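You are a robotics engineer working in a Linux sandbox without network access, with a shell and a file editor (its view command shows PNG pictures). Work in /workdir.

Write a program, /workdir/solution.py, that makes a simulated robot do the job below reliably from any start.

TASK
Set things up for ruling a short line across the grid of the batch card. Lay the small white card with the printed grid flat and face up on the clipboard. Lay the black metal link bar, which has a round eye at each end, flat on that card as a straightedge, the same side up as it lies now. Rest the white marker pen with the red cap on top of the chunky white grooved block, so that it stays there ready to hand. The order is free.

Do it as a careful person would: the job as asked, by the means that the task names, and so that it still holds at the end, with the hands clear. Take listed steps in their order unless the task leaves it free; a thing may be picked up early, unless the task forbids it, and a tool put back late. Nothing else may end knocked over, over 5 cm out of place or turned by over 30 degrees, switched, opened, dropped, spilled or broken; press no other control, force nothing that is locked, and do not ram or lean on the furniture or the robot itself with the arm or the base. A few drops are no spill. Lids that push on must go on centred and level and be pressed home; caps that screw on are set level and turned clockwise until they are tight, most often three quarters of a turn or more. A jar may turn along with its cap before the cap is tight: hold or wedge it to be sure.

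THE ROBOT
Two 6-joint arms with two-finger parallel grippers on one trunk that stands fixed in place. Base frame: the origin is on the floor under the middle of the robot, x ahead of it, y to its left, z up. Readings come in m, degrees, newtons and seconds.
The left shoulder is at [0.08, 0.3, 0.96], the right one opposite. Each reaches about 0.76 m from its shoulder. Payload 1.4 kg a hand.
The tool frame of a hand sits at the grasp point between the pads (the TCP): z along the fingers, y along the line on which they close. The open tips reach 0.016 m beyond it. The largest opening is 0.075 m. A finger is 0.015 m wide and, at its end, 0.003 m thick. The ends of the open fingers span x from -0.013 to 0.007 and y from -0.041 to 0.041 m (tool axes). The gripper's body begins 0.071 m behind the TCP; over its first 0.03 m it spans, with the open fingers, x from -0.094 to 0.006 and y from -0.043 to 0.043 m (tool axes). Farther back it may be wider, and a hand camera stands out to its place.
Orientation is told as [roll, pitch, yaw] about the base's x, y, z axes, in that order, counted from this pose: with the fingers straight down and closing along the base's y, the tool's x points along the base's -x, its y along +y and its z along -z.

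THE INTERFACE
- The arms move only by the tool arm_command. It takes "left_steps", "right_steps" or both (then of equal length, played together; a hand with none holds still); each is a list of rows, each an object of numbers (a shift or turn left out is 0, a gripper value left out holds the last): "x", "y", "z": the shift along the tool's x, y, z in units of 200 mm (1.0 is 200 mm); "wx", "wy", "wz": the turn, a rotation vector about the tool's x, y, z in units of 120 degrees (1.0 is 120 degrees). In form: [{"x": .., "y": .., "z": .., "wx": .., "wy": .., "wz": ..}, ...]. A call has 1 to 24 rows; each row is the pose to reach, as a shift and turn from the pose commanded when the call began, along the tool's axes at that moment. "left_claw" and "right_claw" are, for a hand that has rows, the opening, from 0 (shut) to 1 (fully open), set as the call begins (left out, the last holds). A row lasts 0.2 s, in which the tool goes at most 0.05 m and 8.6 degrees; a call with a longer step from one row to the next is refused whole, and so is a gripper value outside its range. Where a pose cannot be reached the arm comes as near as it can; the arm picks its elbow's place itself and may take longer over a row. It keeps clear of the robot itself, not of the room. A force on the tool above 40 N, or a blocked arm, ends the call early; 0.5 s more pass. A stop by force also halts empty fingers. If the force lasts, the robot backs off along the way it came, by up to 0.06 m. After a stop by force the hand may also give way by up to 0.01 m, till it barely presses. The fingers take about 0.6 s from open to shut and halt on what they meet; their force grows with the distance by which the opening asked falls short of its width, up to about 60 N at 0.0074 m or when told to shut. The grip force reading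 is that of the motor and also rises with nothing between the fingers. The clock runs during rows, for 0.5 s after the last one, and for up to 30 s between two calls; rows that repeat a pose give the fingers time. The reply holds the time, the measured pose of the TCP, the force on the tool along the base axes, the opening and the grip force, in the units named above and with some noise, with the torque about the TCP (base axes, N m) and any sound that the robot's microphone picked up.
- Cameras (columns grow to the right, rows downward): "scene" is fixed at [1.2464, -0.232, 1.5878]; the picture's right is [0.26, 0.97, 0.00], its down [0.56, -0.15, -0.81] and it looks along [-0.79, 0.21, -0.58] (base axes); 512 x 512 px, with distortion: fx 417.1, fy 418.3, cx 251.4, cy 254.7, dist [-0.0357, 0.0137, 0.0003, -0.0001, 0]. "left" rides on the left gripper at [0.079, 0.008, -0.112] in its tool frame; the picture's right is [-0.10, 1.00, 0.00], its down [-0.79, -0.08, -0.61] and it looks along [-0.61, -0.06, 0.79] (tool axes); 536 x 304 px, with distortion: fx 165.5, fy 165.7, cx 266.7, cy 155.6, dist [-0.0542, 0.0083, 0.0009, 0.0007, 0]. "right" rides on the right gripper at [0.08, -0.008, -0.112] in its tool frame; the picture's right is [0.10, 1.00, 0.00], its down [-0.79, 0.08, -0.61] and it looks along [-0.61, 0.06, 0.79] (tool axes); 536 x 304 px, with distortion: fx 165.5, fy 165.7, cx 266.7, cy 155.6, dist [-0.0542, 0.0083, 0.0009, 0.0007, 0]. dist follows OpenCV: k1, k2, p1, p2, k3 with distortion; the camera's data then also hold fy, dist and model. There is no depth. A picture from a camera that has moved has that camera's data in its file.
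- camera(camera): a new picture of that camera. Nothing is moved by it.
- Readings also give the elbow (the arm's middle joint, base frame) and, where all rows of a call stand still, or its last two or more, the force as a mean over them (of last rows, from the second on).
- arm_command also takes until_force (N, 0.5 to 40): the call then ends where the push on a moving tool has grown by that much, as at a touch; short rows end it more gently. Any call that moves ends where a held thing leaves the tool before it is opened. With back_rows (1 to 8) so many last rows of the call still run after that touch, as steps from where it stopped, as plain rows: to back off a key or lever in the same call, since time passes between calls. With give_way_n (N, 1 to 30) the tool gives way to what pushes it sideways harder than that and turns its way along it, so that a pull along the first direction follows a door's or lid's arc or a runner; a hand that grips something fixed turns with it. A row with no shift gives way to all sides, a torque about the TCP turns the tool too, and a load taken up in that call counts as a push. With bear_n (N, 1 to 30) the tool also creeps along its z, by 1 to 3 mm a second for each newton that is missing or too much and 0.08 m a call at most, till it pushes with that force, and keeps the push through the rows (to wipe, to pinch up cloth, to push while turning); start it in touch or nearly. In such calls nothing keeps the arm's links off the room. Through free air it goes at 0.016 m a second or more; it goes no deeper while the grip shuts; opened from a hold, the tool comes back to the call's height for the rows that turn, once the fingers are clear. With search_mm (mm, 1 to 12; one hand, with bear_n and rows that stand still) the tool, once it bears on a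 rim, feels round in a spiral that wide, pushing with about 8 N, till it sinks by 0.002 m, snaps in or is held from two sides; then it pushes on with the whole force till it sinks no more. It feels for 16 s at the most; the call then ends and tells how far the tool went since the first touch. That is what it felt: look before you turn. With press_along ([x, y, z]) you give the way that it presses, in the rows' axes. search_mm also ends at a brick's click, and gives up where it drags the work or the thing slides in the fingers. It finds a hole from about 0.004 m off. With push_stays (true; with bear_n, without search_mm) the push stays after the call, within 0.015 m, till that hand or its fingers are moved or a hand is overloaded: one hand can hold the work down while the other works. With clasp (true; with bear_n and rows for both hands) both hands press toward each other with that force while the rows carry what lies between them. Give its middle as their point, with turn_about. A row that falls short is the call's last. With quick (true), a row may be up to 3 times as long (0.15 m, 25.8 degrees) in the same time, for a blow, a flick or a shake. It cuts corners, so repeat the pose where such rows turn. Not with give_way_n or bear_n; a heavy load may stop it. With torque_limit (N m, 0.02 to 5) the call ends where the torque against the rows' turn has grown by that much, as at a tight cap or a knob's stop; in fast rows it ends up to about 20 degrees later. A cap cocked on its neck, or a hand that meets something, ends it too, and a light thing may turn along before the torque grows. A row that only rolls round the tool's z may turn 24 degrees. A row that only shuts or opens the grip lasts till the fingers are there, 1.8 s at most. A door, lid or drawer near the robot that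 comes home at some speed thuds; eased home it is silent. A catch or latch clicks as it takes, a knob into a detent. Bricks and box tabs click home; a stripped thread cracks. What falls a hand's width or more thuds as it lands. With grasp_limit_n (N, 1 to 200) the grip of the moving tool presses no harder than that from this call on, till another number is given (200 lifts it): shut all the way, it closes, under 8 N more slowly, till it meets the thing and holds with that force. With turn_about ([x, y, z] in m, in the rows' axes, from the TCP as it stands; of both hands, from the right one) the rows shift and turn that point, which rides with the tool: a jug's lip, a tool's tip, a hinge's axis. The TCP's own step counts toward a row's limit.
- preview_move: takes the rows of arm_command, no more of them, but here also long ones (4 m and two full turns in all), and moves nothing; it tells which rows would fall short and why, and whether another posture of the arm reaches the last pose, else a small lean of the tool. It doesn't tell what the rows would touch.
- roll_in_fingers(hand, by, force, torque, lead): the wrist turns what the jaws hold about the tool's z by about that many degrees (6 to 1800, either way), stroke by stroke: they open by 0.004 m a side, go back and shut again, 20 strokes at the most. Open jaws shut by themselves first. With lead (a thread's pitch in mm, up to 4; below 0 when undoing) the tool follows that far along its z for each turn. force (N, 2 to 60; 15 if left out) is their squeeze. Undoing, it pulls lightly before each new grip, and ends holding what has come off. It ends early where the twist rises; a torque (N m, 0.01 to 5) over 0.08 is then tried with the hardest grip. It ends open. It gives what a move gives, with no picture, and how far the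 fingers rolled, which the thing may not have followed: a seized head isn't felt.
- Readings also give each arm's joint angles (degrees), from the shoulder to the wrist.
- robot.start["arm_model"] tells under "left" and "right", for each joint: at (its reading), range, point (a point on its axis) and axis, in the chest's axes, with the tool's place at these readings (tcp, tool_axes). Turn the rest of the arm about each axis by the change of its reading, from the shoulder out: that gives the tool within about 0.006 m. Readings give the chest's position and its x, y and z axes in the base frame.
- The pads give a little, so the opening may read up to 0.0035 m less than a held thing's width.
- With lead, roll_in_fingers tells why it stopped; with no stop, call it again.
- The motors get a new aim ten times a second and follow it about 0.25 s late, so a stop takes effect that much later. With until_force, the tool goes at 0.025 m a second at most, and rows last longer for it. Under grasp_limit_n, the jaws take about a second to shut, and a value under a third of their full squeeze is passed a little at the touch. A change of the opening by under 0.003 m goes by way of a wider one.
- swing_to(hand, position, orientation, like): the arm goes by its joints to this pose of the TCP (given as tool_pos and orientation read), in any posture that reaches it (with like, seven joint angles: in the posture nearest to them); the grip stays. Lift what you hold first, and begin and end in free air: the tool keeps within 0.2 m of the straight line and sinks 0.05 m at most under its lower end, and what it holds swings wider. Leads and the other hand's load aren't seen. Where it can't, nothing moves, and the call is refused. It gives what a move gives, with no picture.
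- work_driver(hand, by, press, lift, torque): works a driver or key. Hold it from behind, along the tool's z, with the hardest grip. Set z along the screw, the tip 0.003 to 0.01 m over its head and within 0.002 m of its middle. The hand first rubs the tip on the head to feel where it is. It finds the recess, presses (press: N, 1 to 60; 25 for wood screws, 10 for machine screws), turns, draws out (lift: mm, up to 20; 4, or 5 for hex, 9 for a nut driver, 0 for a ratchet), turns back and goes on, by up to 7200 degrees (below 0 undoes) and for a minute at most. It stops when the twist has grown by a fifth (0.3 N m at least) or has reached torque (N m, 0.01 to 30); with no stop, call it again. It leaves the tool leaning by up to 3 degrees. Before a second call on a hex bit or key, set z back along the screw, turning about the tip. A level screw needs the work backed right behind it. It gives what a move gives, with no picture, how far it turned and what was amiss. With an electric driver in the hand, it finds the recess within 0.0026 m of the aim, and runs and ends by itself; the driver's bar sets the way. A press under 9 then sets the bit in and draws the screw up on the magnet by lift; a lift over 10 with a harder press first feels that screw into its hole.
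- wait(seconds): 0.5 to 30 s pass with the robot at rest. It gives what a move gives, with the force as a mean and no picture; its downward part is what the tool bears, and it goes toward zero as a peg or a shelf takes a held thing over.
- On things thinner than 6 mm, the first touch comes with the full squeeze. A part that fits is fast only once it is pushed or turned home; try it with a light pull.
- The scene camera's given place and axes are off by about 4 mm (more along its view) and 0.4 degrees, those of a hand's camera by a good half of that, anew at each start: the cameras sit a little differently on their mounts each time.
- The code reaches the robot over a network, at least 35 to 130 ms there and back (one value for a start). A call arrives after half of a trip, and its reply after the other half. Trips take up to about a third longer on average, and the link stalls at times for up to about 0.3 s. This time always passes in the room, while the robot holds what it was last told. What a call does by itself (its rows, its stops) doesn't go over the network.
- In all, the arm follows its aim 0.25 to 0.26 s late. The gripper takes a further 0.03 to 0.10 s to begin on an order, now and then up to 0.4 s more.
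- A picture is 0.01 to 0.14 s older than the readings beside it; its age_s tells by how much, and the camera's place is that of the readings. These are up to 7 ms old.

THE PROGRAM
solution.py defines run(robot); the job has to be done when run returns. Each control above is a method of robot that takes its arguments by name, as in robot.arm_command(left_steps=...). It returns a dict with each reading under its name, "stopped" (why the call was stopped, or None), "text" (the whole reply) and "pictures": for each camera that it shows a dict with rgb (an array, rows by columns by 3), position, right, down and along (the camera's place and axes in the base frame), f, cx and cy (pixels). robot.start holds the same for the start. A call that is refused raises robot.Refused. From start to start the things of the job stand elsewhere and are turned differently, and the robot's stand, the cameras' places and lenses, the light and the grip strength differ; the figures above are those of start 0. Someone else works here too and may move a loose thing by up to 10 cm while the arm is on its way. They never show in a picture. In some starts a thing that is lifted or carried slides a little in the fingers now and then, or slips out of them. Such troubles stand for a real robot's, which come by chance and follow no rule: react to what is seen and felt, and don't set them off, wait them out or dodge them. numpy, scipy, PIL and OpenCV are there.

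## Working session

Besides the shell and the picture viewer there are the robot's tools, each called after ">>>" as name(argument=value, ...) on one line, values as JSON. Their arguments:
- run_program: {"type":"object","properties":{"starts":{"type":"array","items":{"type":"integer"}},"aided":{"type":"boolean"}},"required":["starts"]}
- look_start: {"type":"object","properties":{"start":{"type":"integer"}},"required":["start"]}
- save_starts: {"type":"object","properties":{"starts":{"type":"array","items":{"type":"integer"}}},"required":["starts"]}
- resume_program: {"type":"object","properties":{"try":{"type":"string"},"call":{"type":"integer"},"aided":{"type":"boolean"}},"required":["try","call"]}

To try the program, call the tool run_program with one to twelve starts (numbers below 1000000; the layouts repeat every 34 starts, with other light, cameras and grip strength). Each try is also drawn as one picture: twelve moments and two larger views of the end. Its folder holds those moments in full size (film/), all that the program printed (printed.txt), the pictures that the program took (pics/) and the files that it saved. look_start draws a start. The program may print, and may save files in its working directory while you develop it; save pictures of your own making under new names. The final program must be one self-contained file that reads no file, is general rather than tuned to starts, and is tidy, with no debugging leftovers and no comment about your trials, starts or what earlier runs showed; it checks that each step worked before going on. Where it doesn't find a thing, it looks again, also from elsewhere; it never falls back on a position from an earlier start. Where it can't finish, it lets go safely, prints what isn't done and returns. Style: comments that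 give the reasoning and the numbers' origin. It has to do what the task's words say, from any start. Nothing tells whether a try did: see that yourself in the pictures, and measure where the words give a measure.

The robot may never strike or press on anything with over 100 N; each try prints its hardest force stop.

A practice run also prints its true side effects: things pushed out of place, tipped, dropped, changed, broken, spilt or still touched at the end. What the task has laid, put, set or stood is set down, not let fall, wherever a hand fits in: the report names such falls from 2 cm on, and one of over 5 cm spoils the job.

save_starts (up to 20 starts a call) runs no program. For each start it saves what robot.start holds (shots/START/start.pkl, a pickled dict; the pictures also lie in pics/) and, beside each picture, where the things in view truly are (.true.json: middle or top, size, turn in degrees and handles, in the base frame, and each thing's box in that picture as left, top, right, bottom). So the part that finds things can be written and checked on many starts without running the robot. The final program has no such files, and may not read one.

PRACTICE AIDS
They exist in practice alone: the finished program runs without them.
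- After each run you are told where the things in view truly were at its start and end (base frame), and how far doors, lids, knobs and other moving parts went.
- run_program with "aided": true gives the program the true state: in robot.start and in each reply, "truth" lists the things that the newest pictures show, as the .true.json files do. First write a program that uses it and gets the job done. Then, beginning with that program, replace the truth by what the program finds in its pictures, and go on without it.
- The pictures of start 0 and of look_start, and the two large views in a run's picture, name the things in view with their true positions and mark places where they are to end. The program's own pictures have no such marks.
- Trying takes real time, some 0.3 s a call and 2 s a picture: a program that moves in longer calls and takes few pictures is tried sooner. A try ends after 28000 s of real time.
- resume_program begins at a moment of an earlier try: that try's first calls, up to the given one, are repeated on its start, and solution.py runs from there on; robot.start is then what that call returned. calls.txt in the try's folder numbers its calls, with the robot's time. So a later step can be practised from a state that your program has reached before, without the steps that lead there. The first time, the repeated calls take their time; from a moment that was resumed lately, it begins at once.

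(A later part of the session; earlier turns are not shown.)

>>> run_program(starts=[2000,2001,2002,2003,2004,2005,2006,2007,2008,2009,2010,2011])

```text
start 2000: the program ran to its end; ended at 343 s after 174 calls; force stops 0; side effects: none; picture: runs/056_start2000/film.png
truly, at the start (base frame, m): index card middle [0.548, -0.361, 0.901], turned 172.0 degrees; clipboard middle [0.586, -0.063, 0.91], turned 2.0 degrees; link arm middle [0.527, 0.315, 0.907], turned 152.0 degrees; marker pen middle [0.67, 0.275, 0.909], turned -138.0 degrees; white nest block middle [0.595, 0.154, 0.935], turned 0.0 degrees; black link arm bush middle [0.489, 0.336, 0.92], slid to 0.0 (shut 0.0, open 0.01); near fixture clamp middle [0.537, -0.587, 1.013], turned to 31.0 degrees (shut 0.0, open 95.0); near fixture swing stop middle [0.67, -0.463, 1.043], turned to -90.0 degrees (shut -90.0, open 0.0); red tag middle [0.443, -0.145, 0.879], turned 0.0 degrees; sensor lead middle [0.731, -0.55, 0.931]; thin grey lead middle [0.744, 0.065, 0.906]; round sensor connector middle [0.685, -0.245, 0.907], turned 9.0 degrees
truly, at the end (base frame, m): index card middle [0.562, -0.041, 0.906], turned 152.0 degrees; clipboard middle [0.582, -0.062, 0.91], turned 2.0 degrees; link arm middle [0.562, -0.043, 0.914], turned 151.0 degrees; marker pen middle [0.574, 0.133, 0.969], turned 179.0 degrees; white nest block middle [0.595, 0.154, 0.935], turned 0.0 degrees; red tag middle [0.443, -0.145, 0.879], turned 0.0 degrees; near fixture clamp middle [0.537, -0.587, 1.013], turned to 31.0 degrees (shut 0.0, open 95.0); black link arm bush middle [0.525, -0.022, 0.927], slid to 0.0 (shut 0.0, open 0.01); near fixture swing stop middle [0.67, -0.463, 1.043], turned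 to -90.0 degrees (shut -90.0, open 0.0); round sensor connector middle [0.676, -0.247, 0.907], turned 8.0 degrees
truly, parts that move: black link arm bush slides from 0 (shut) to 10 (open) mm: 0 at the start, 0 to 0 on the way, 0 at the end; near fixture clamp turns from 0 (shut) to 95 (open) degrees: 31 at the start, 31 to 31 on the way, 31 at the end; near fixture swing stop turns from -90 (shut) to 0 (open) degrees: -90 at the start, -90 to -90 on the way, -90 at the end
The card is on the clipboard.
The link is on the card.
The marker is on the block.

start 2001: the program ran to its end; ended at 373 s after 205 calls; force stops 0; side effects: none; picture: runs/056_start2001/film.png
truly, at the start (base frame, m): index card middle [0.587, -0.317, 0.901], turned -121.0 degrees; clipboard middle [0.636, -0.063, 0.91], turned 2.0 degrees; link arm middle [0.702, 0.308, 0.907], turned 177.0 degrees; marker pen middle [0.577, 0.279, 0.909], turned 56.0 degrees; white nest block middle [0.645, 0.154, 0.935], turned 0.0 degrees; red tag middle [0.493, -0.145, 0.879], turned 0.0 degrees; black link arm bush middle [0.659, 0.31, 0.92], slid to 0.0 (shut 0.0, open 0.01); round sensor connector middle [0.735, -0.245, 0.907], turned 9.0 degrees; near fixture clamp middle [0.587, -0.587, 1.013], turned to 31.0 degrees (shut 0.0, open 95.0)
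truly, at the end (base frame, m): index card middle [0.609, -0.048, 0.906], turned -38.0 degrees; clipboard middle [0.632, -0.066, 0.91], turned 1.0 degrees; link arm middle [0.603, -0.044, 0.914], turned 145.0 degrees; marker pen middle [0.648, 0.132, 0.969], turned 0.0 degrees; white nest block middle [0.645, 0.154, 0.935], turned 0.0 degrees; red tag middle [0.493, -0.145, 0.879], turned 0.0 degrees; near fixture clamp middle [0.587, -0.587, 1.013], turned to 31.0 degrees (shut 0.0, open 95.0); black link arm bush middle [0.568, -0.019, 0.927], slid to 0.0 (shut 0.0, open 0.01); near fixture swing stop middle [0.72, -0.463, 1.043], turned to -90.0 degrees (shut -90.0, open 0.0); round sensor connector middle [0.729, -0.248, 0.907], turned 10.0 degrees
truly, parts that move: black link arm bush slides from 0 (shut) to 10 (open) mm: 0 at the start, 0 to 0 on the way, 0 at the end; near fixture clamp turns from 0 (shut) to 95 (open) degrees: 31 at the start, 31 to 31 on the way, 31 at the end; near fixture swing stop turns from -90 (shut) to 0 (open) degrees: -90 at the start, -90 to -90 on the way, -90 at the end
The card is on the clipboard.
The link is on the card.
The marker is on the block.

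start 2002: the program ran to its end; ended at 290 s after 160 calls; force stops 0; side effects: none; picture: runs/056_start2002/film.png
truly, at the start (base frame, m): index card middle [0.624, -0.326, 0.901], turned 89.0 degrees; clipboard middle [0.686, 0.037, 0.91], turned 2.0 degrees; link arm middle [0.59, 0.372, 0.907], turned 65.0 degrees; marker pen middle [0.73, 0.342, 0.909], turned -6.0 degrees; white nest block middle [0.695, 0.254, 0.935], turned 0.0 degrees; black link arm bush middle [0.608, 0.411, 0.92], slid to 0.0 (shut 0.0, open 0.01); red tag middle [0.543, -0.045, 0.879], turned 0.0 degrees; near fixture clamp middle [0.637, -0.487, 1.013], turned to 31.0 degrees (shut 0.0, open 95.0); near fixture swing stop middle [0.77, -0.363, 1.043], turned to -90.0 degrees (shut -90.0, open 0.0); round sensor connector middle [0.785, -0.145, 0.907], turned 9.0 degrees
truly, at the end (base frame, m): index card middle [0.656, 0.053, 0.906], turned 132.0 degrees; clipboard middle [0.684, 0.036, 0.91], turned 2.0 degrees; link arm middle [0.664, 0.049, 0.914], turned -35.0 degrees; marker pen middle [0.703, 0.235, 0.969], turned 0.0 degrees; white nest block middle [0.695, 0.255, 0.935], turned 0.0 degrees; near fixture clamp middle [0.637, -0.487, 1.013], turned to 31.0 degrees (shut 0.0, open 95.0); red tag middle [0.543, -0.045, 0.879], turned 0.0 degrees
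truly, parts that move: black link arm bush slides from 0 (shut) to 10 (open) mm: 0 at the start, 0 to 0 on the way, 0 at the end; near fixture clamp turns from 0 (shut) to 95 (open) degrees: 31 at the start, 31 to 31 on the way, 31 at the end; near fixture swing stop turns from -90 (shut) to 0 (open) degrees: -90 at the start, -90 to -90 on the way, -90 at the end
The card is on the clipboard.
The link is on the card.
The marker is on the block.

start 2003: the program ran to its end; ended at 268 s after 141 calls; force stops 0; side effects: none; picture: runs/056_start2003/film.png
truly, at the start (base frame, m): index card middle [0.538, -0.38, 0.901], turned -113.0 degrees; clipboard middle [0.586, -0.063, 0.91], turned 2.0 degrees; link arm middle [0.509, 0.327, 0.907], turned -23.0 degrees; marker pen middle [0.57, 0.25, 0.909], turned 0.0 degrees; white nest block middle [0.595, 0.154, 0.935], turned 0.0 degrees; black link arm bush middle [0.549, 0.31, 0.92], slid to 0.0 (shut 0.0, open 0.01); near fixture clamp middle [0.537, -0.587, 1.013], turned to 31.0 degrees (shut 0.0, open 95.0); near fixture swing stop middle [0.67, -0.463, 1.043], turned to -90.0 degrees (shut -90.0, open 0.0); red tag middle [0.443, -0.145, 0.879], turned 0.0 degrees; sensor lead middle [0.731, -0.55, 0.931]; purple nutrunner bit middle [0.496, -0.9, 0.889], turned to 0.0 degrees (shut 0.0, open 360.0); thin grey lead middle [0.744, 0.065, 0.906]; round sensor connector middle [0.685, -0.245, 0.907], turned 9.0 degrees
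truly, at the end (base frame, m): index card middle [0.556, -0.045, 0.906], turned -28.0 degrees; clipboard middle [0.584, -0.066, 0.91], turned 2.0 degrees; link arm middle [0.56, -0.048, 0.914], turned -28.0 degrees; marker pen middle [0.596, 0.131, 0.969], turned 0.0 degrees; white nest block middle [0.595, 0.154, 0.935], turned 0.0 degrees; red tag middle [0.443, -0.145, 0.879], turned 0.0 degrees; near fixture clamp middle [0.537, -0.587, 1.013], turned to 31.0 degrees (shut 0.0, open 95.0); near fixture swing stop middle [0.67, -0.463, 1.043], turned to -90.0 degrees (shut -90.0, open 0.0); black link arm bush middle [0.599, -0.068, 0.926], slid to 0.0 (shut 0.0, open 0.01); round sensor connector middle [0.684, -0.247, 0.907], turned 10.0 degrees
truly, parts that move: black link arm bush slides from 0 (shut) to 10 (open) mm: 0 at the start, 0 to 0 on the way, 0 at the end; near fixture clamp turns from 0 (shut) to 95 (open) degrees: 31 at the start, 31 to 31 on the way, 31 at the end; near fixture swing stop turns from -90 (shut) to 0 (open) degrees: -90 at the start, -90 to -90 on the way, -90 at the end; purple nutrunner bit turns from 0 (shut) to 360 (open) degrees: 0 at the start, 0 to 0 on the way, 0 at the end
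The card is on the clipboard.
The link is on the card.
The marker is on the block.

start 2004: the program ran to its end; ended at 259 s after 143 calls; force stops 0; side effects: none; picture: runs/056_start2004/film.png
truly, at the start (base frame, m): index card middle [0.553, -0.286, 0.901], turned -9.0 degrees; clipboard middle [0.636, -0.012, 0.91], turned 2.0 degrees; link arm middle [0.596, 0.374, 0.907], turned 0.0 degrees; marker pen middle [0.62, 0.3, 0.909], turned 0.0 degrees; white nest block middle [0.614, 0.22, 0.935], turned -4.0 degrees; red tag middle [0.493, -0.095, 0.879], turned 0.0 degrees; black link arm bush middle [0.639, 0.374, 0.92], slid to 0.0 (shut 0.0, open 0.01); near fixture clamp middle [0.587, -0.537, 1.013], turned to 31.0 degrees (shut 0.0, open 95.0); round sensor connector middle [0.732, -0.176, 0.911], turned 7.0 degrees; near fixture swing stop middle [0.72, -0.413, 1.043], turned to -90.0 degrees (shut -90.0, open 0.0); thin grey lead middle [0.79, 0.129, 0.906]; sensor lead middle [0.781, -0.5, 0.931]
truly, at the end (base frame, m): index card middle [0.611, 0.021, 0.906], turned -17.0 degrees; clipboard middle [0.635, -0.013, 0.91], turned 2.0 degrees; link arm middle [0.615, 0.017, 0.914], turned -17.0 degrees; marker pen middle [0.613, 0.199, 0.969], turned -4.0 degrees; white nest block middle [0.614, 0.22, 0.935], turned -4.0 degrees; red tag middle [0.493, -0.095, 0.879], turned 0.0 degrees; near fixture clamp middle [0.587, -0.537, 1.013], turned to 31.0 degrees (shut 0.0, open 95.0); near fixture swing stop middle [0.72, -0.413, 1.043], turned to -90.0 degrees (shut -90.0, open 0.0)
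truly, parts that move: black link arm bush slides from 0 (shut) to 10 (open) mm: 0 at the start, 0 to 0 on the way, 0 at the end; near fixture clamp turns from 0 (shut) to 95 (open) degrees: 31 at the start, 31 to 31 on the way, 31 at the end; near fixture swing stop turns from -90 (shut) to 0 (open) degrees: -90 at the start, -90 to -90 on the way, -90 at the end
The card is on the clipboard.
The link is on the card.
The marker is on the block.

start 2005: the program ran to its end; ended at 463 s after 242 calls; force stops 0; side effects: none; picture: runs/056_start2005/film.png
truly, at the start (base frame, m): index card middle [0.633, -0.254, 0.901], turned -177.0 degrees; clipboard middle [0.686, -0.013, 0.91], turned 2.0 degrees; link arm middle [0.711, 0.375, 0.907], turned 146.0 degrees; marker pen middle [0.585, 0.332, 0.909], turned 74.0 degrees; white nest block middle [0.695, 0.204, 0.935], turned 0.0 degrees; red tag middle [0.543, -0.095, 0.879], turned 0.0 degrees; black link arm bush middle [0.675, 0.399, 0.92], slid to 0.0 (shut 0.0, open 0.01); near fixture clamp middle [0.637, -0.537, 1.013], turned to 31.0 degrees (shut 0.0, open 95.0); round sensor connector middle [0.785, -0.195, 0.907], turned 9.0 degrees; near fixture swing stop middle [0.77, -0.413, 1.043], turned to -90.0 degrees (shut -90.0, open 0.0)
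truly, at the end (base frame, m): index card middle [0.66, 0.02, 0.906], turned 168.0 degrees; clipboard middle [0.682, -0.015, 0.91], turned 2.0 degrees; link arm middle [0.661, 0.018, 0.914], turned 165.0 degrees; marker pen middle [0.684, 0.181, 0.968], turned 0.0 degrees; white nest block middle [0.695, 0.204, 0.935], turned 0.0 degrees; red tag middle [0.543, -0.095, 0.879], turned 0.0 degrees; near fixture clamp middle [0.637, -0.537, 1.013], turned to 31.0 degrees (shut 0.0, open 95.0); black link arm bush middle [0.619, 0.029, 0.927], slid to 0.0 (shut 0.0, open 0.01)
truly, parts that move: black link arm bush slides from 0 (shut) to 10 (open) mm: 0 at the start, 0 to 0 on the way, 0 at the end; near fixture clamp turns from 0 (shut) to 95 (open) degrees: 31 at the start, 31 to 31 on the way, 31 at the end; near fixture swing stop turns from -90 (shut) to 0 (open) degrees: -90 at the start, -90 to -90 on the way, -90 at the end
The card is on the clipboard.
The link is on the card.
The marker is on the block.

start 2006: the program ran to its end; ended at 348 s after 187 calls; force stops 0; side effects: none; picture: runs/056_start2006/film.png
truly, at the start (base frame, m): index card middle [0.512, -0.403, 0.901], turned -42.0 degrees; clipboard middle [0.586, -0.063, 0.91], turned 2.0 degrees; link arm middle [0.605, 0.343, 0.907], turned 4.0 degrees; marker pen middle [0.615, 0.266, 0.909], turned 173.0 degrees; white nest block middle [0.595, 0.154, 0.935], turned 0.0 degrees; near fixture clamp middle [0.537, -0.587, 1.013], turned to 31.0 degrees (shut 0.0, open 95.0); black link arm bush middle [0.648, 0.346, 0.92], slid to 0.0 (shut 0.0, open 0.01); near fixture swing stop middle [0.67, -0.463, 1.043], turned to -90.0 degrees (shut -90.0,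 open 0.0); red tag middle [0.443, -0.145, 0.879], turned 0.0 degrees; sensor lead middle [0.731, -0.55, 0.931]; purple nutrunner bit middle [0.496, -0.9, 0.889], turned to 0.0 degrees (shut 0.0, open 360.0); thin grey lead middle [0.744, 0.065, 0.906]; round sensor connector middle [0.685, -0.245, 0.907], turned 9.0 degrees
truly, at the end (base frame, m): index card middle [0.567, -0.05, 0.906], turned -38.0 degrees; clipboard middle [0.586, -0.063, 0.91], turned 2.0 degrees; link arm middle [0.564, -0.041, 0.914], turned -33.0 degrees; marker pen middle [0.592, 0.132, 0.969], turned 180.0 degrees; white nest block middle [0.595, 0.154, 0.935], turned 0.0 degrees; red tag middle [0.443, -0.145, 0.879], turned 0.0 degrees; near fixture clamp middle [0.537, -0.587, 1.013], turned to 31.0 degrees (shut 0.0, open 95.0); near fixture swing stop middle [0.67, -0.463, 1.043], turned to -90.0 degrees (shut -90.0, open 0.0); round sensor connector middle [0.682, -0.248, 0.907], turned 8.0 degrees; black link arm bush middle [0.601, -0.064, 0.926], slid to 0.0001 (shut 0.0, open 0.01)
truly, parts that move: near fixture clamp turns from 0 (shut) to 95 (open) degrees: 31 at the start, 31 to 31 on the way, 31 at the end; black link arm bush slides from 0 (shut) to 10 (open) mm: 0 at the start, 0 to 0.1 on the way, 0.1 at the end; near fixture swing stop turns from -90 (shut) to 0 (open) degrees: -90 at the start, -90 to -90 on the way, -90 at the end; purple nutrunner bit turns from 0 (shut) to 360 (open) degrees: 0 at the start, 0 to 0 on the way, 0 at the end
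The card is on the clipboard.
The link is on the card.
The marker is on the block.

start 2007: the program ran to its end; ended at 304 s after 152 calls; force stops 0; side effects: none; picture: runs/056_start2007/film.png
truly, at the start (base frame, m): index card middle [0.591, -0.263, 0.901], turned -143.0 degrees; clipboard middle [0.636, 0.037, 0.91], turned 2.0 degrees; link arm middle [0.666, 0.434, 0.907], turned 12.0 degrees; marker pen middle [0.57, 0.341, 0.909], turned -4.0 degrees; white nest block middle [0.645, 0.254, 0.935], turned 0.0 degrees; red tag middle [0.493, -0.045, 0.879], turned 0.0 degrees; near fixture clamp middle [0.587, -0.487, 1.013], turned to 31.0 degrees (shut 0.0, open 95.0); black link arm bush middle [0.708, 0.443, 0.92], slid to 0.0 (shut 0.0, open 0.01); near fixture swing stop middle [0.72, -0.363, 1.043], turned to -90.0 degrees (shut -90.0, open 0.0); round sensor connector middle [0.735, -0.145, 0.907], turned 9.0 degrees; sensor lead middle [0.781, -0.45, 0.931]; thin grey lead middle [0.794, 0.165, 0.906]
truly, at the end (base frame, m): index card middle [0.601, 0.047, 0.906], turned -41.0 degrees; clipboard middle [0.632, 0.034, 0.91], turned 2.0 degrees; link arm middle [0.608, 0.042, 0.914], turned -42.0 degrees; marker pen middle [0.65, 0.234, 0.969], turned 0.0 degrees; white nest block middle [0.645, 0.255, 0.935], turned 0.0 degrees; near fixture clamp middle [0.587, -0.487, 1.013], turned to 31.0 degrees (shut 0.0, open 95.0); red tag middle [0.493, -0.045, 0.879], turned 0.0 degrees; near fixture swing stop middle [0.72, -0.363, 1.043], turned to -90.0 degrees (shut -90.0, open 0.0)
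truly, parts that move: near fixture clamp turns from 0 (shut) to 95 (open) degrees: 31 at the start, 31 to 31 on the way, 31 at the end; black link arm bush slides from 0 (shut) to 10 (open) mm: 0 at the start, 0 to 0 on the way, 0 at the end; near fixture swing stop turns from -90 (shut) to 0 (open) degrees: -90 at the start, -90 to -90 on the way, -90 at the end
The card is on the clipboard.
The link is on the card.
The marker is on the block.

start 2008: the program ran to its end; ended at 297 s after 154 calls; force stops 0; side effects: none; picture: runs/056_start2008/film.png
truly, at the start (base frame, m): index card middle [0.606, -0.314, 0.901], turned 168.0 degrees; clipboard middle [0.636, -0.013, 0.91], turned 2.0 degrees; link arm middle [0.732, 0.357, 0.907], turned -155.0 degrees; marker pen middle [0.563, 0.312, 0.909], turned -176.0 degrees; white nest block middle [0.645, 0.204, 0.935], turned 0.0 degrees; red tag middle [0.493, -0.095, 0.879], turned 0.0 degrees; black link arm bush middle [0.693, 0.339, 0.92], slid to 0.0 (shut 0.0, open 0.01); near fixture clamp middle [0.587, -0.537, 1.013], turned to 31.0 degrees (shut 0.0, open 95.0); round sensor connector middle [0.735, -0.195, 0.907], turned 9.0 degrees; near fixture swing stop middle [0.72, -0.413, 1.043], turned to -90.0 degrees (shut -90.0, open 0.0); thin grey lead middle [0.794, 0.115, 0.906]; sensor lead middle [0.781, -0.5, 0.931]
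truly, at the end (base frame, m): index card middle [0.609, 0.012, 0.906], turned 160.0 degrees; clipboard middle [0.632, -0.015, 0.91], turned 3.0 degrees; link arm middle [0.615, 0.007, 0.914], turned 157.0 degrees; marker pen middle [0.643, 0.185, 0.969], turned -179.0 degrees; white nest block middle [0.645, 0.205, 0.935], turned 0.0 degrees; red tag middle [0.493, -0.095, 0.879], turned 0.0 degrees; near fixture clamp middle [0.587, -0.537, 1.013], turned to 31.0 degrees (shut 0.0, open 95.0); black link arm bush middle [0.575, 0.024, 0.927], slid to 0.0 (shut 0.0, open 0.01); near fixture swing stop middle [0.72, -0.413, 1.043], turned to -90.0 degrees (shut -90.0, open 0.0)
truly, parts that move: black link arm bush slides from 0 (shut) to 10 (open) mm: 0 at the start, 0 to 0 on the way, 0 at the end; near fixture clamp turns from 0 (shut) to 95 (open) degrees: 31 at the start, 31 to 31 on the way, 31 at the end; near fixture swing stop turns from -90 (shut) to 0 (open) degrees: -90 at the start, -90 to -90 on the way, -90 at the end
The card is on the clipboard.
The marker is on the block.
The link is on the card.

start 2009: the program ran to its end; ended at 267 s after 141 calls; force stops 0; side effects: none; picture: runs/056_start2009/film.png
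truly, at the start (base frame, m): index card middle [0.521, -0.278, 0.901], turned -53.0 degrees; clipboard middle [0.555, 0.046, 0.91], turned 179.0 degrees; link arm middle [0.627, 0.421, 0.907], turned 175.0 degrees; marker pen middle [0.507, 0.397, 0.909], turned -88.0 degrees; white nest block middle [0.542, 0.268, 0.935], turned -180.0 degrees; near fixture clamp middle [0.537, -0.487, 1.013], turned to 31.0 degrees (shut 0.0, open 95.0); black link arm bush middle [0.584, 0.425, 0.92], slid to 0.0 (shut 0.0, open 0.01); red tag middle [0.443, -0.045, 0.879], turned 0.0 degrees; near fixture swing stop middle [0.67, -0.363, 1.043], turned to -90.0 degrees (shut -90.0, open 0.0); sensor lead middle [0.731, -0.45, 0.931]; purple nutrunner bit middle [0.496, -0.8, 0.889], turned to 0.0 degrees (shut 0.0, open 360.0)
truly, at the end (base frame, m): index card middle [0.526, 0.087, 0.907], turned -26.0 degrees; clipboard middle [0.551, 0.045, 0.91], turned 179.0 degrees; link arm middle [0.528, 0.085, 0.915], turned 153.0 degrees; marker pen middle [0.537, 0.287, 0.968], turned -180.0 degrees; white nest block middle [0.542, 0.266, 0.935], turned -180.0 degrees; near fixture clamp middle [0.537, -0.487, 1.013], turned to 31.0 degrees (shut 0.0, open 95.0); black link arm bush middle [0.489, 0.105, 0.928], slid to 0.0 (shut 0.0, open 0.01); red tag middle [0.443, -0.045, 0.879], turned 0.0 degrees; near fixture swing stop middle [0.67, -0.363, 1.043], turned to -90.0 degrees (shut -90.0, open 0.0); round sensor connector middle [0.685, -0.155, 0.907], turned 2.0 degrees
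truly, parts that move: near fixture clamp turns from 0 (shut) to 95 (open) degrees: 31 at the start, 31 to 31 on the way, 31 at the end; black link arm bush slides from 0 (shut) to 10 (open) mm: 0 at the start, 0 to 0 on the way, 0 at the end; near fixture swing stop turns from -90 (shut) to 0 (open) degrees: -90 at the start, -90 to -90 on the way, -90 at the end; purple nutrunner bit turns from 0 (shut) to 360 (open) degrees: 0 at the start, 0 to 0 on the way, 0 at the end
The card is on the clipboard.
The link is on the card.
The marker is on the block.

start 2010: the program ran to its end; ended at 276 s after 151 calls; force stops 0; side effects: none; picture: runs/056_start2010/film.png
truly, at the start (base frame, m): index card middle [0.51, -0.315, 0.901], turned 5.0 degrees; clipboard middle [0.586, -0.012, 0.91], turned 2.0 degrees; link arm middle [0.557, 0.365, 0.907], turned 0.0 degrees; marker pen middle [0.517, 0.317, 0.909], turned -1.0 degrees; white nest block middle [0.559, 0.217, 0.935], turned 176.0 degrees; near fixture clamp middle [0.537, -0.537, 1.013], turned to 31.0 degrees (shut 0.0, open 95.0); black link arm bush middle [0.6, 0.365, 0.92], slid to 0.0 (shut 0.0, open 0.01); red tag middle [0.443, -0.095, 0.879], turned 0.0 degrees; near fixture swing stop middle [0.67, -0.413, 1.043], turned to -90.0 degrees (shut -90.0, open 0.0); sensor lead middle [0.731, -0.5, 0.931]
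truly, at the end (base frame, m): index card middle [0.556, 0.008, 0.906], turned -24.0 degrees; clipboard middle [0.584, -0.012, 0.91], turned 2.0 degrees; link arm middle [0.559, 0.006, 0.914], turned -23.0 degrees; marker pen middle [0.556, 0.234, 0.969], turned -4.0 degrees; white nest block middle [0.559, 0.216, 0.935], turned 176.0 degrees; red tag middle [0.443, -0.095, 0.879], turned 0.0 degrees; near fixture clamp middle [0.537, -0.537, 1.013], turned to 31.0 degrees (shut 0.0, open 95.0); near fixture swing stop middle [0.67, -0.413, 1.043], turned to -90.0 degrees (shut -90.0, open 0.0); round sensor connector middle [0.682, -0.174, 0.911], turned 8.0 degrees; black link arm bush middle [0.599, -0.011, 0.926], slid to 0.0 (shut 0.0, open 0.01)
truly, parts that move: near fixture clamp turns from 0 (shut) to 95 (open) degrees: 31 at the start, 31 to 31 on the way, 31 at the end; black link arm bush slides from 0 (shut) to 10 (open) mm: 0 at the start, 0 to 0 on the way, 0 at the end; near fixture swing stop turns from -90 (shut) to 0 (open) degrees: -90 at the start, -90 to -90 on the way, -90 at the end
The card is on the clipboard.
The link is on the card.
The marker is on the block.

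start 2011: the program ran to its end; ended at 257 s after 138 calls; force stops 0; side effects: none; picture: runs/056_start2011/film.png
truly, at the start (base frame, m): index card middle [0.515, -0.326, 0.901], turned -84.0 degrees; clipboard middle [0.561, -0.071, 0.91], turned -179.0 degrees; link arm middle [0.616, 0.334, 0.907], turned 5.0 degrees; marker pen middle [0.559, 0.255, 0.909], turned 1.0 degrees; white nest block middle [0.594, 0.166, 0.935], turned 172.0 degrees; near fixture clamp middle [0.537, -0.587, 1.013], turned to 31.0 degrees (shut 0.0, open 95.0); black link arm bush middle [0.659, 0.338, 0.92], slid to 0.0 (shut 0.0, open 0.01); near fixture swing stop middle [0.67, -0.463, 1.043], turned to -90.0 degrees (shut -90.0, open 0.0); red tag middle [0.443, -0.145, 0.879], turned 0.0 degrees; sensor lead middle [0.731, -0.55, 0.931]; round sensor connector middle [0.669, -0.253, 0.907], turned -2.0 degrees; thin grey lead middle [0.744, 0.063, 0.906]; purple nutrunner bit middle [0.496, -0.9, 0.889], turned to 0.0 degrees (shut 0.0, open 360.0)
truly, at the end (base frame, m): index card middle [0.533, -0.033, 0.907], turned -40.0 degrees; clipboard middle [0.559, -0.073, 0.91], turned -178.0 degrees; link arm middle [0.548, -0.043, 0.915], turned -41.0 degrees; marker pen middle [0.597, 0.179, 0.969], turned -8.0 degrees; white nest block middle [0.594, 0.164, 0.935], turned 172.0 degrees; red tag middle [0.443, -0.145, 0.879], turned 0.0 degrees; near fixture clamp middle [0.537, -0.587, 1.013], turned to 31.0 degrees (shut 0.0, open 95.0); black link arm bush middle [0.58, -0.071, 0.927], slid to 0.0 (shut 0.0, open 0.01); round sensor connector middle [0.669, -0.253, 0.907], turned -1.0 degrees; near fixture swing stop middle [0.67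, -0.463, 1.043], turned to -90.0 degrees (shut -90.0, open 0.0)
truly, parts that move: near fixture clamp turns from 0 (shut) to 95 (open) degrees: 31 at the start, 31 to 31 on the way, 31 at the end; black link arm bush slides from 0 (shut) to 10 (open) mm: 0 at the start, 0 to 0 on the way, 0 at the end; near fixture swing stop turns from -90 (shut) to 0 (open) degrees: -90 at the start, -90 to -90 on the way, -90 at the end; purple nutrunner bit turns from 0 (shut) to 360 (open) degrees: 0 at the start, 0 to 0 on the way, 0 at the end
The card is on the clipboard.
The link is on the card.
The marker is on the block.
```

```bash
cd /workdir && ls runs | tail -15 && cmp solution.py final.py && wc -l solution.py && for d in runs/056_*; do echo "== $d"; cat $d/printed.txt | tail -8; wc -l $d/calls.txt; done
```

```text
054_start1144
055_start1127
055_start1144
056_start2000
056_start2001
056_start2002
056_start2003
056_start2004
056_start2005
056_start2006
056_start2007
056_start2008
056_start2009
056_start2010
056_start2011
1725 solution.py
== runs/056_start2000
The card is on the clipboard.
The link is on the card.
The marker is on the block.
174 runs/056_start2000/calls.txt
== runs/056_start2001
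The card is on the clipboard.
The link is on the card.
The marker is on the block.
205 runs/056_start2001/calls.txt
== runs/056_start2002
The card is on the clipboard.
The link is on the card.
The marker is on the block.
160 runs/056_start2002/calls.txt
== runs/056_start2003
The card is on the clipboard.
The link is on the card.
The marker is on the block.
141 runs/056_start2003/calls.txt
== runs/056_start2004
The card is on the clipboard.
The link is on the card.
The marker is on the block.
143 runs/056_start2004/calls.txt
== runs/056_start2005
The card is on the clipboard.
The link is on the card.
The marker is on the block.
242 runs/056_start2005/calls.txt
== runs/056_start2006
The card is on the clipboard.
The link is on the card.
The marker is on the block.
187 runs/056_start2006/calls.txt
== runs/056_start2007
The card is on the clipboard.
The link is on the card.
The marker is on the block.
152 runs/056_start2007/calls.txt
== runs/056_start2008
The card is on the clipboard.
The marker is on the block.
The link is on the card.
154 runs/056_start2008/calls.txt
== runs/056_start2009
The card is on the clipboard.
The link is on the card.
The marker is on the block.
141 runs/056_start2009/calls.txt
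== runs/056_start2010
The card is on the clipboard.
The link is on the card.
The marker is on the block.
151 runs/056_start2010/calls.txt
== runs/056_start2011
The card is on the clipboard.
The link is on the card.
The marker is on the block.
138 runs/056_start2011/calls.txt
```

```bash
cd /workdir && ls runs/056_start2005; head -5 runs/056_start2005/calls.txt | cut -c1-300; for d in runs/056_*; do echo "== $d"; grep -i -E "slip|left the|leaves|thud|fell|stopped" $d/calls.txt | cut -c1-220 | head -8; done
```

```text
calls.txt
film
film.png
pics
printed.txt
solution.py
1 0.1 s camera
2 3.2 s arm_command
3 6.2 s arm_command
4 6.3 s camera
5 11.6 s camera
== runs/056_start2000
== runs/056_start2001
== runs/056_start2002
== runs/056_start2003
== runs/056_start2004
== runs/056_start2005
== runs/056_start2006
== runs/056_start2007
== runs/056_start2008
== runs/056_start2009
== runs/056_start2010
== runs/056_start2011
```

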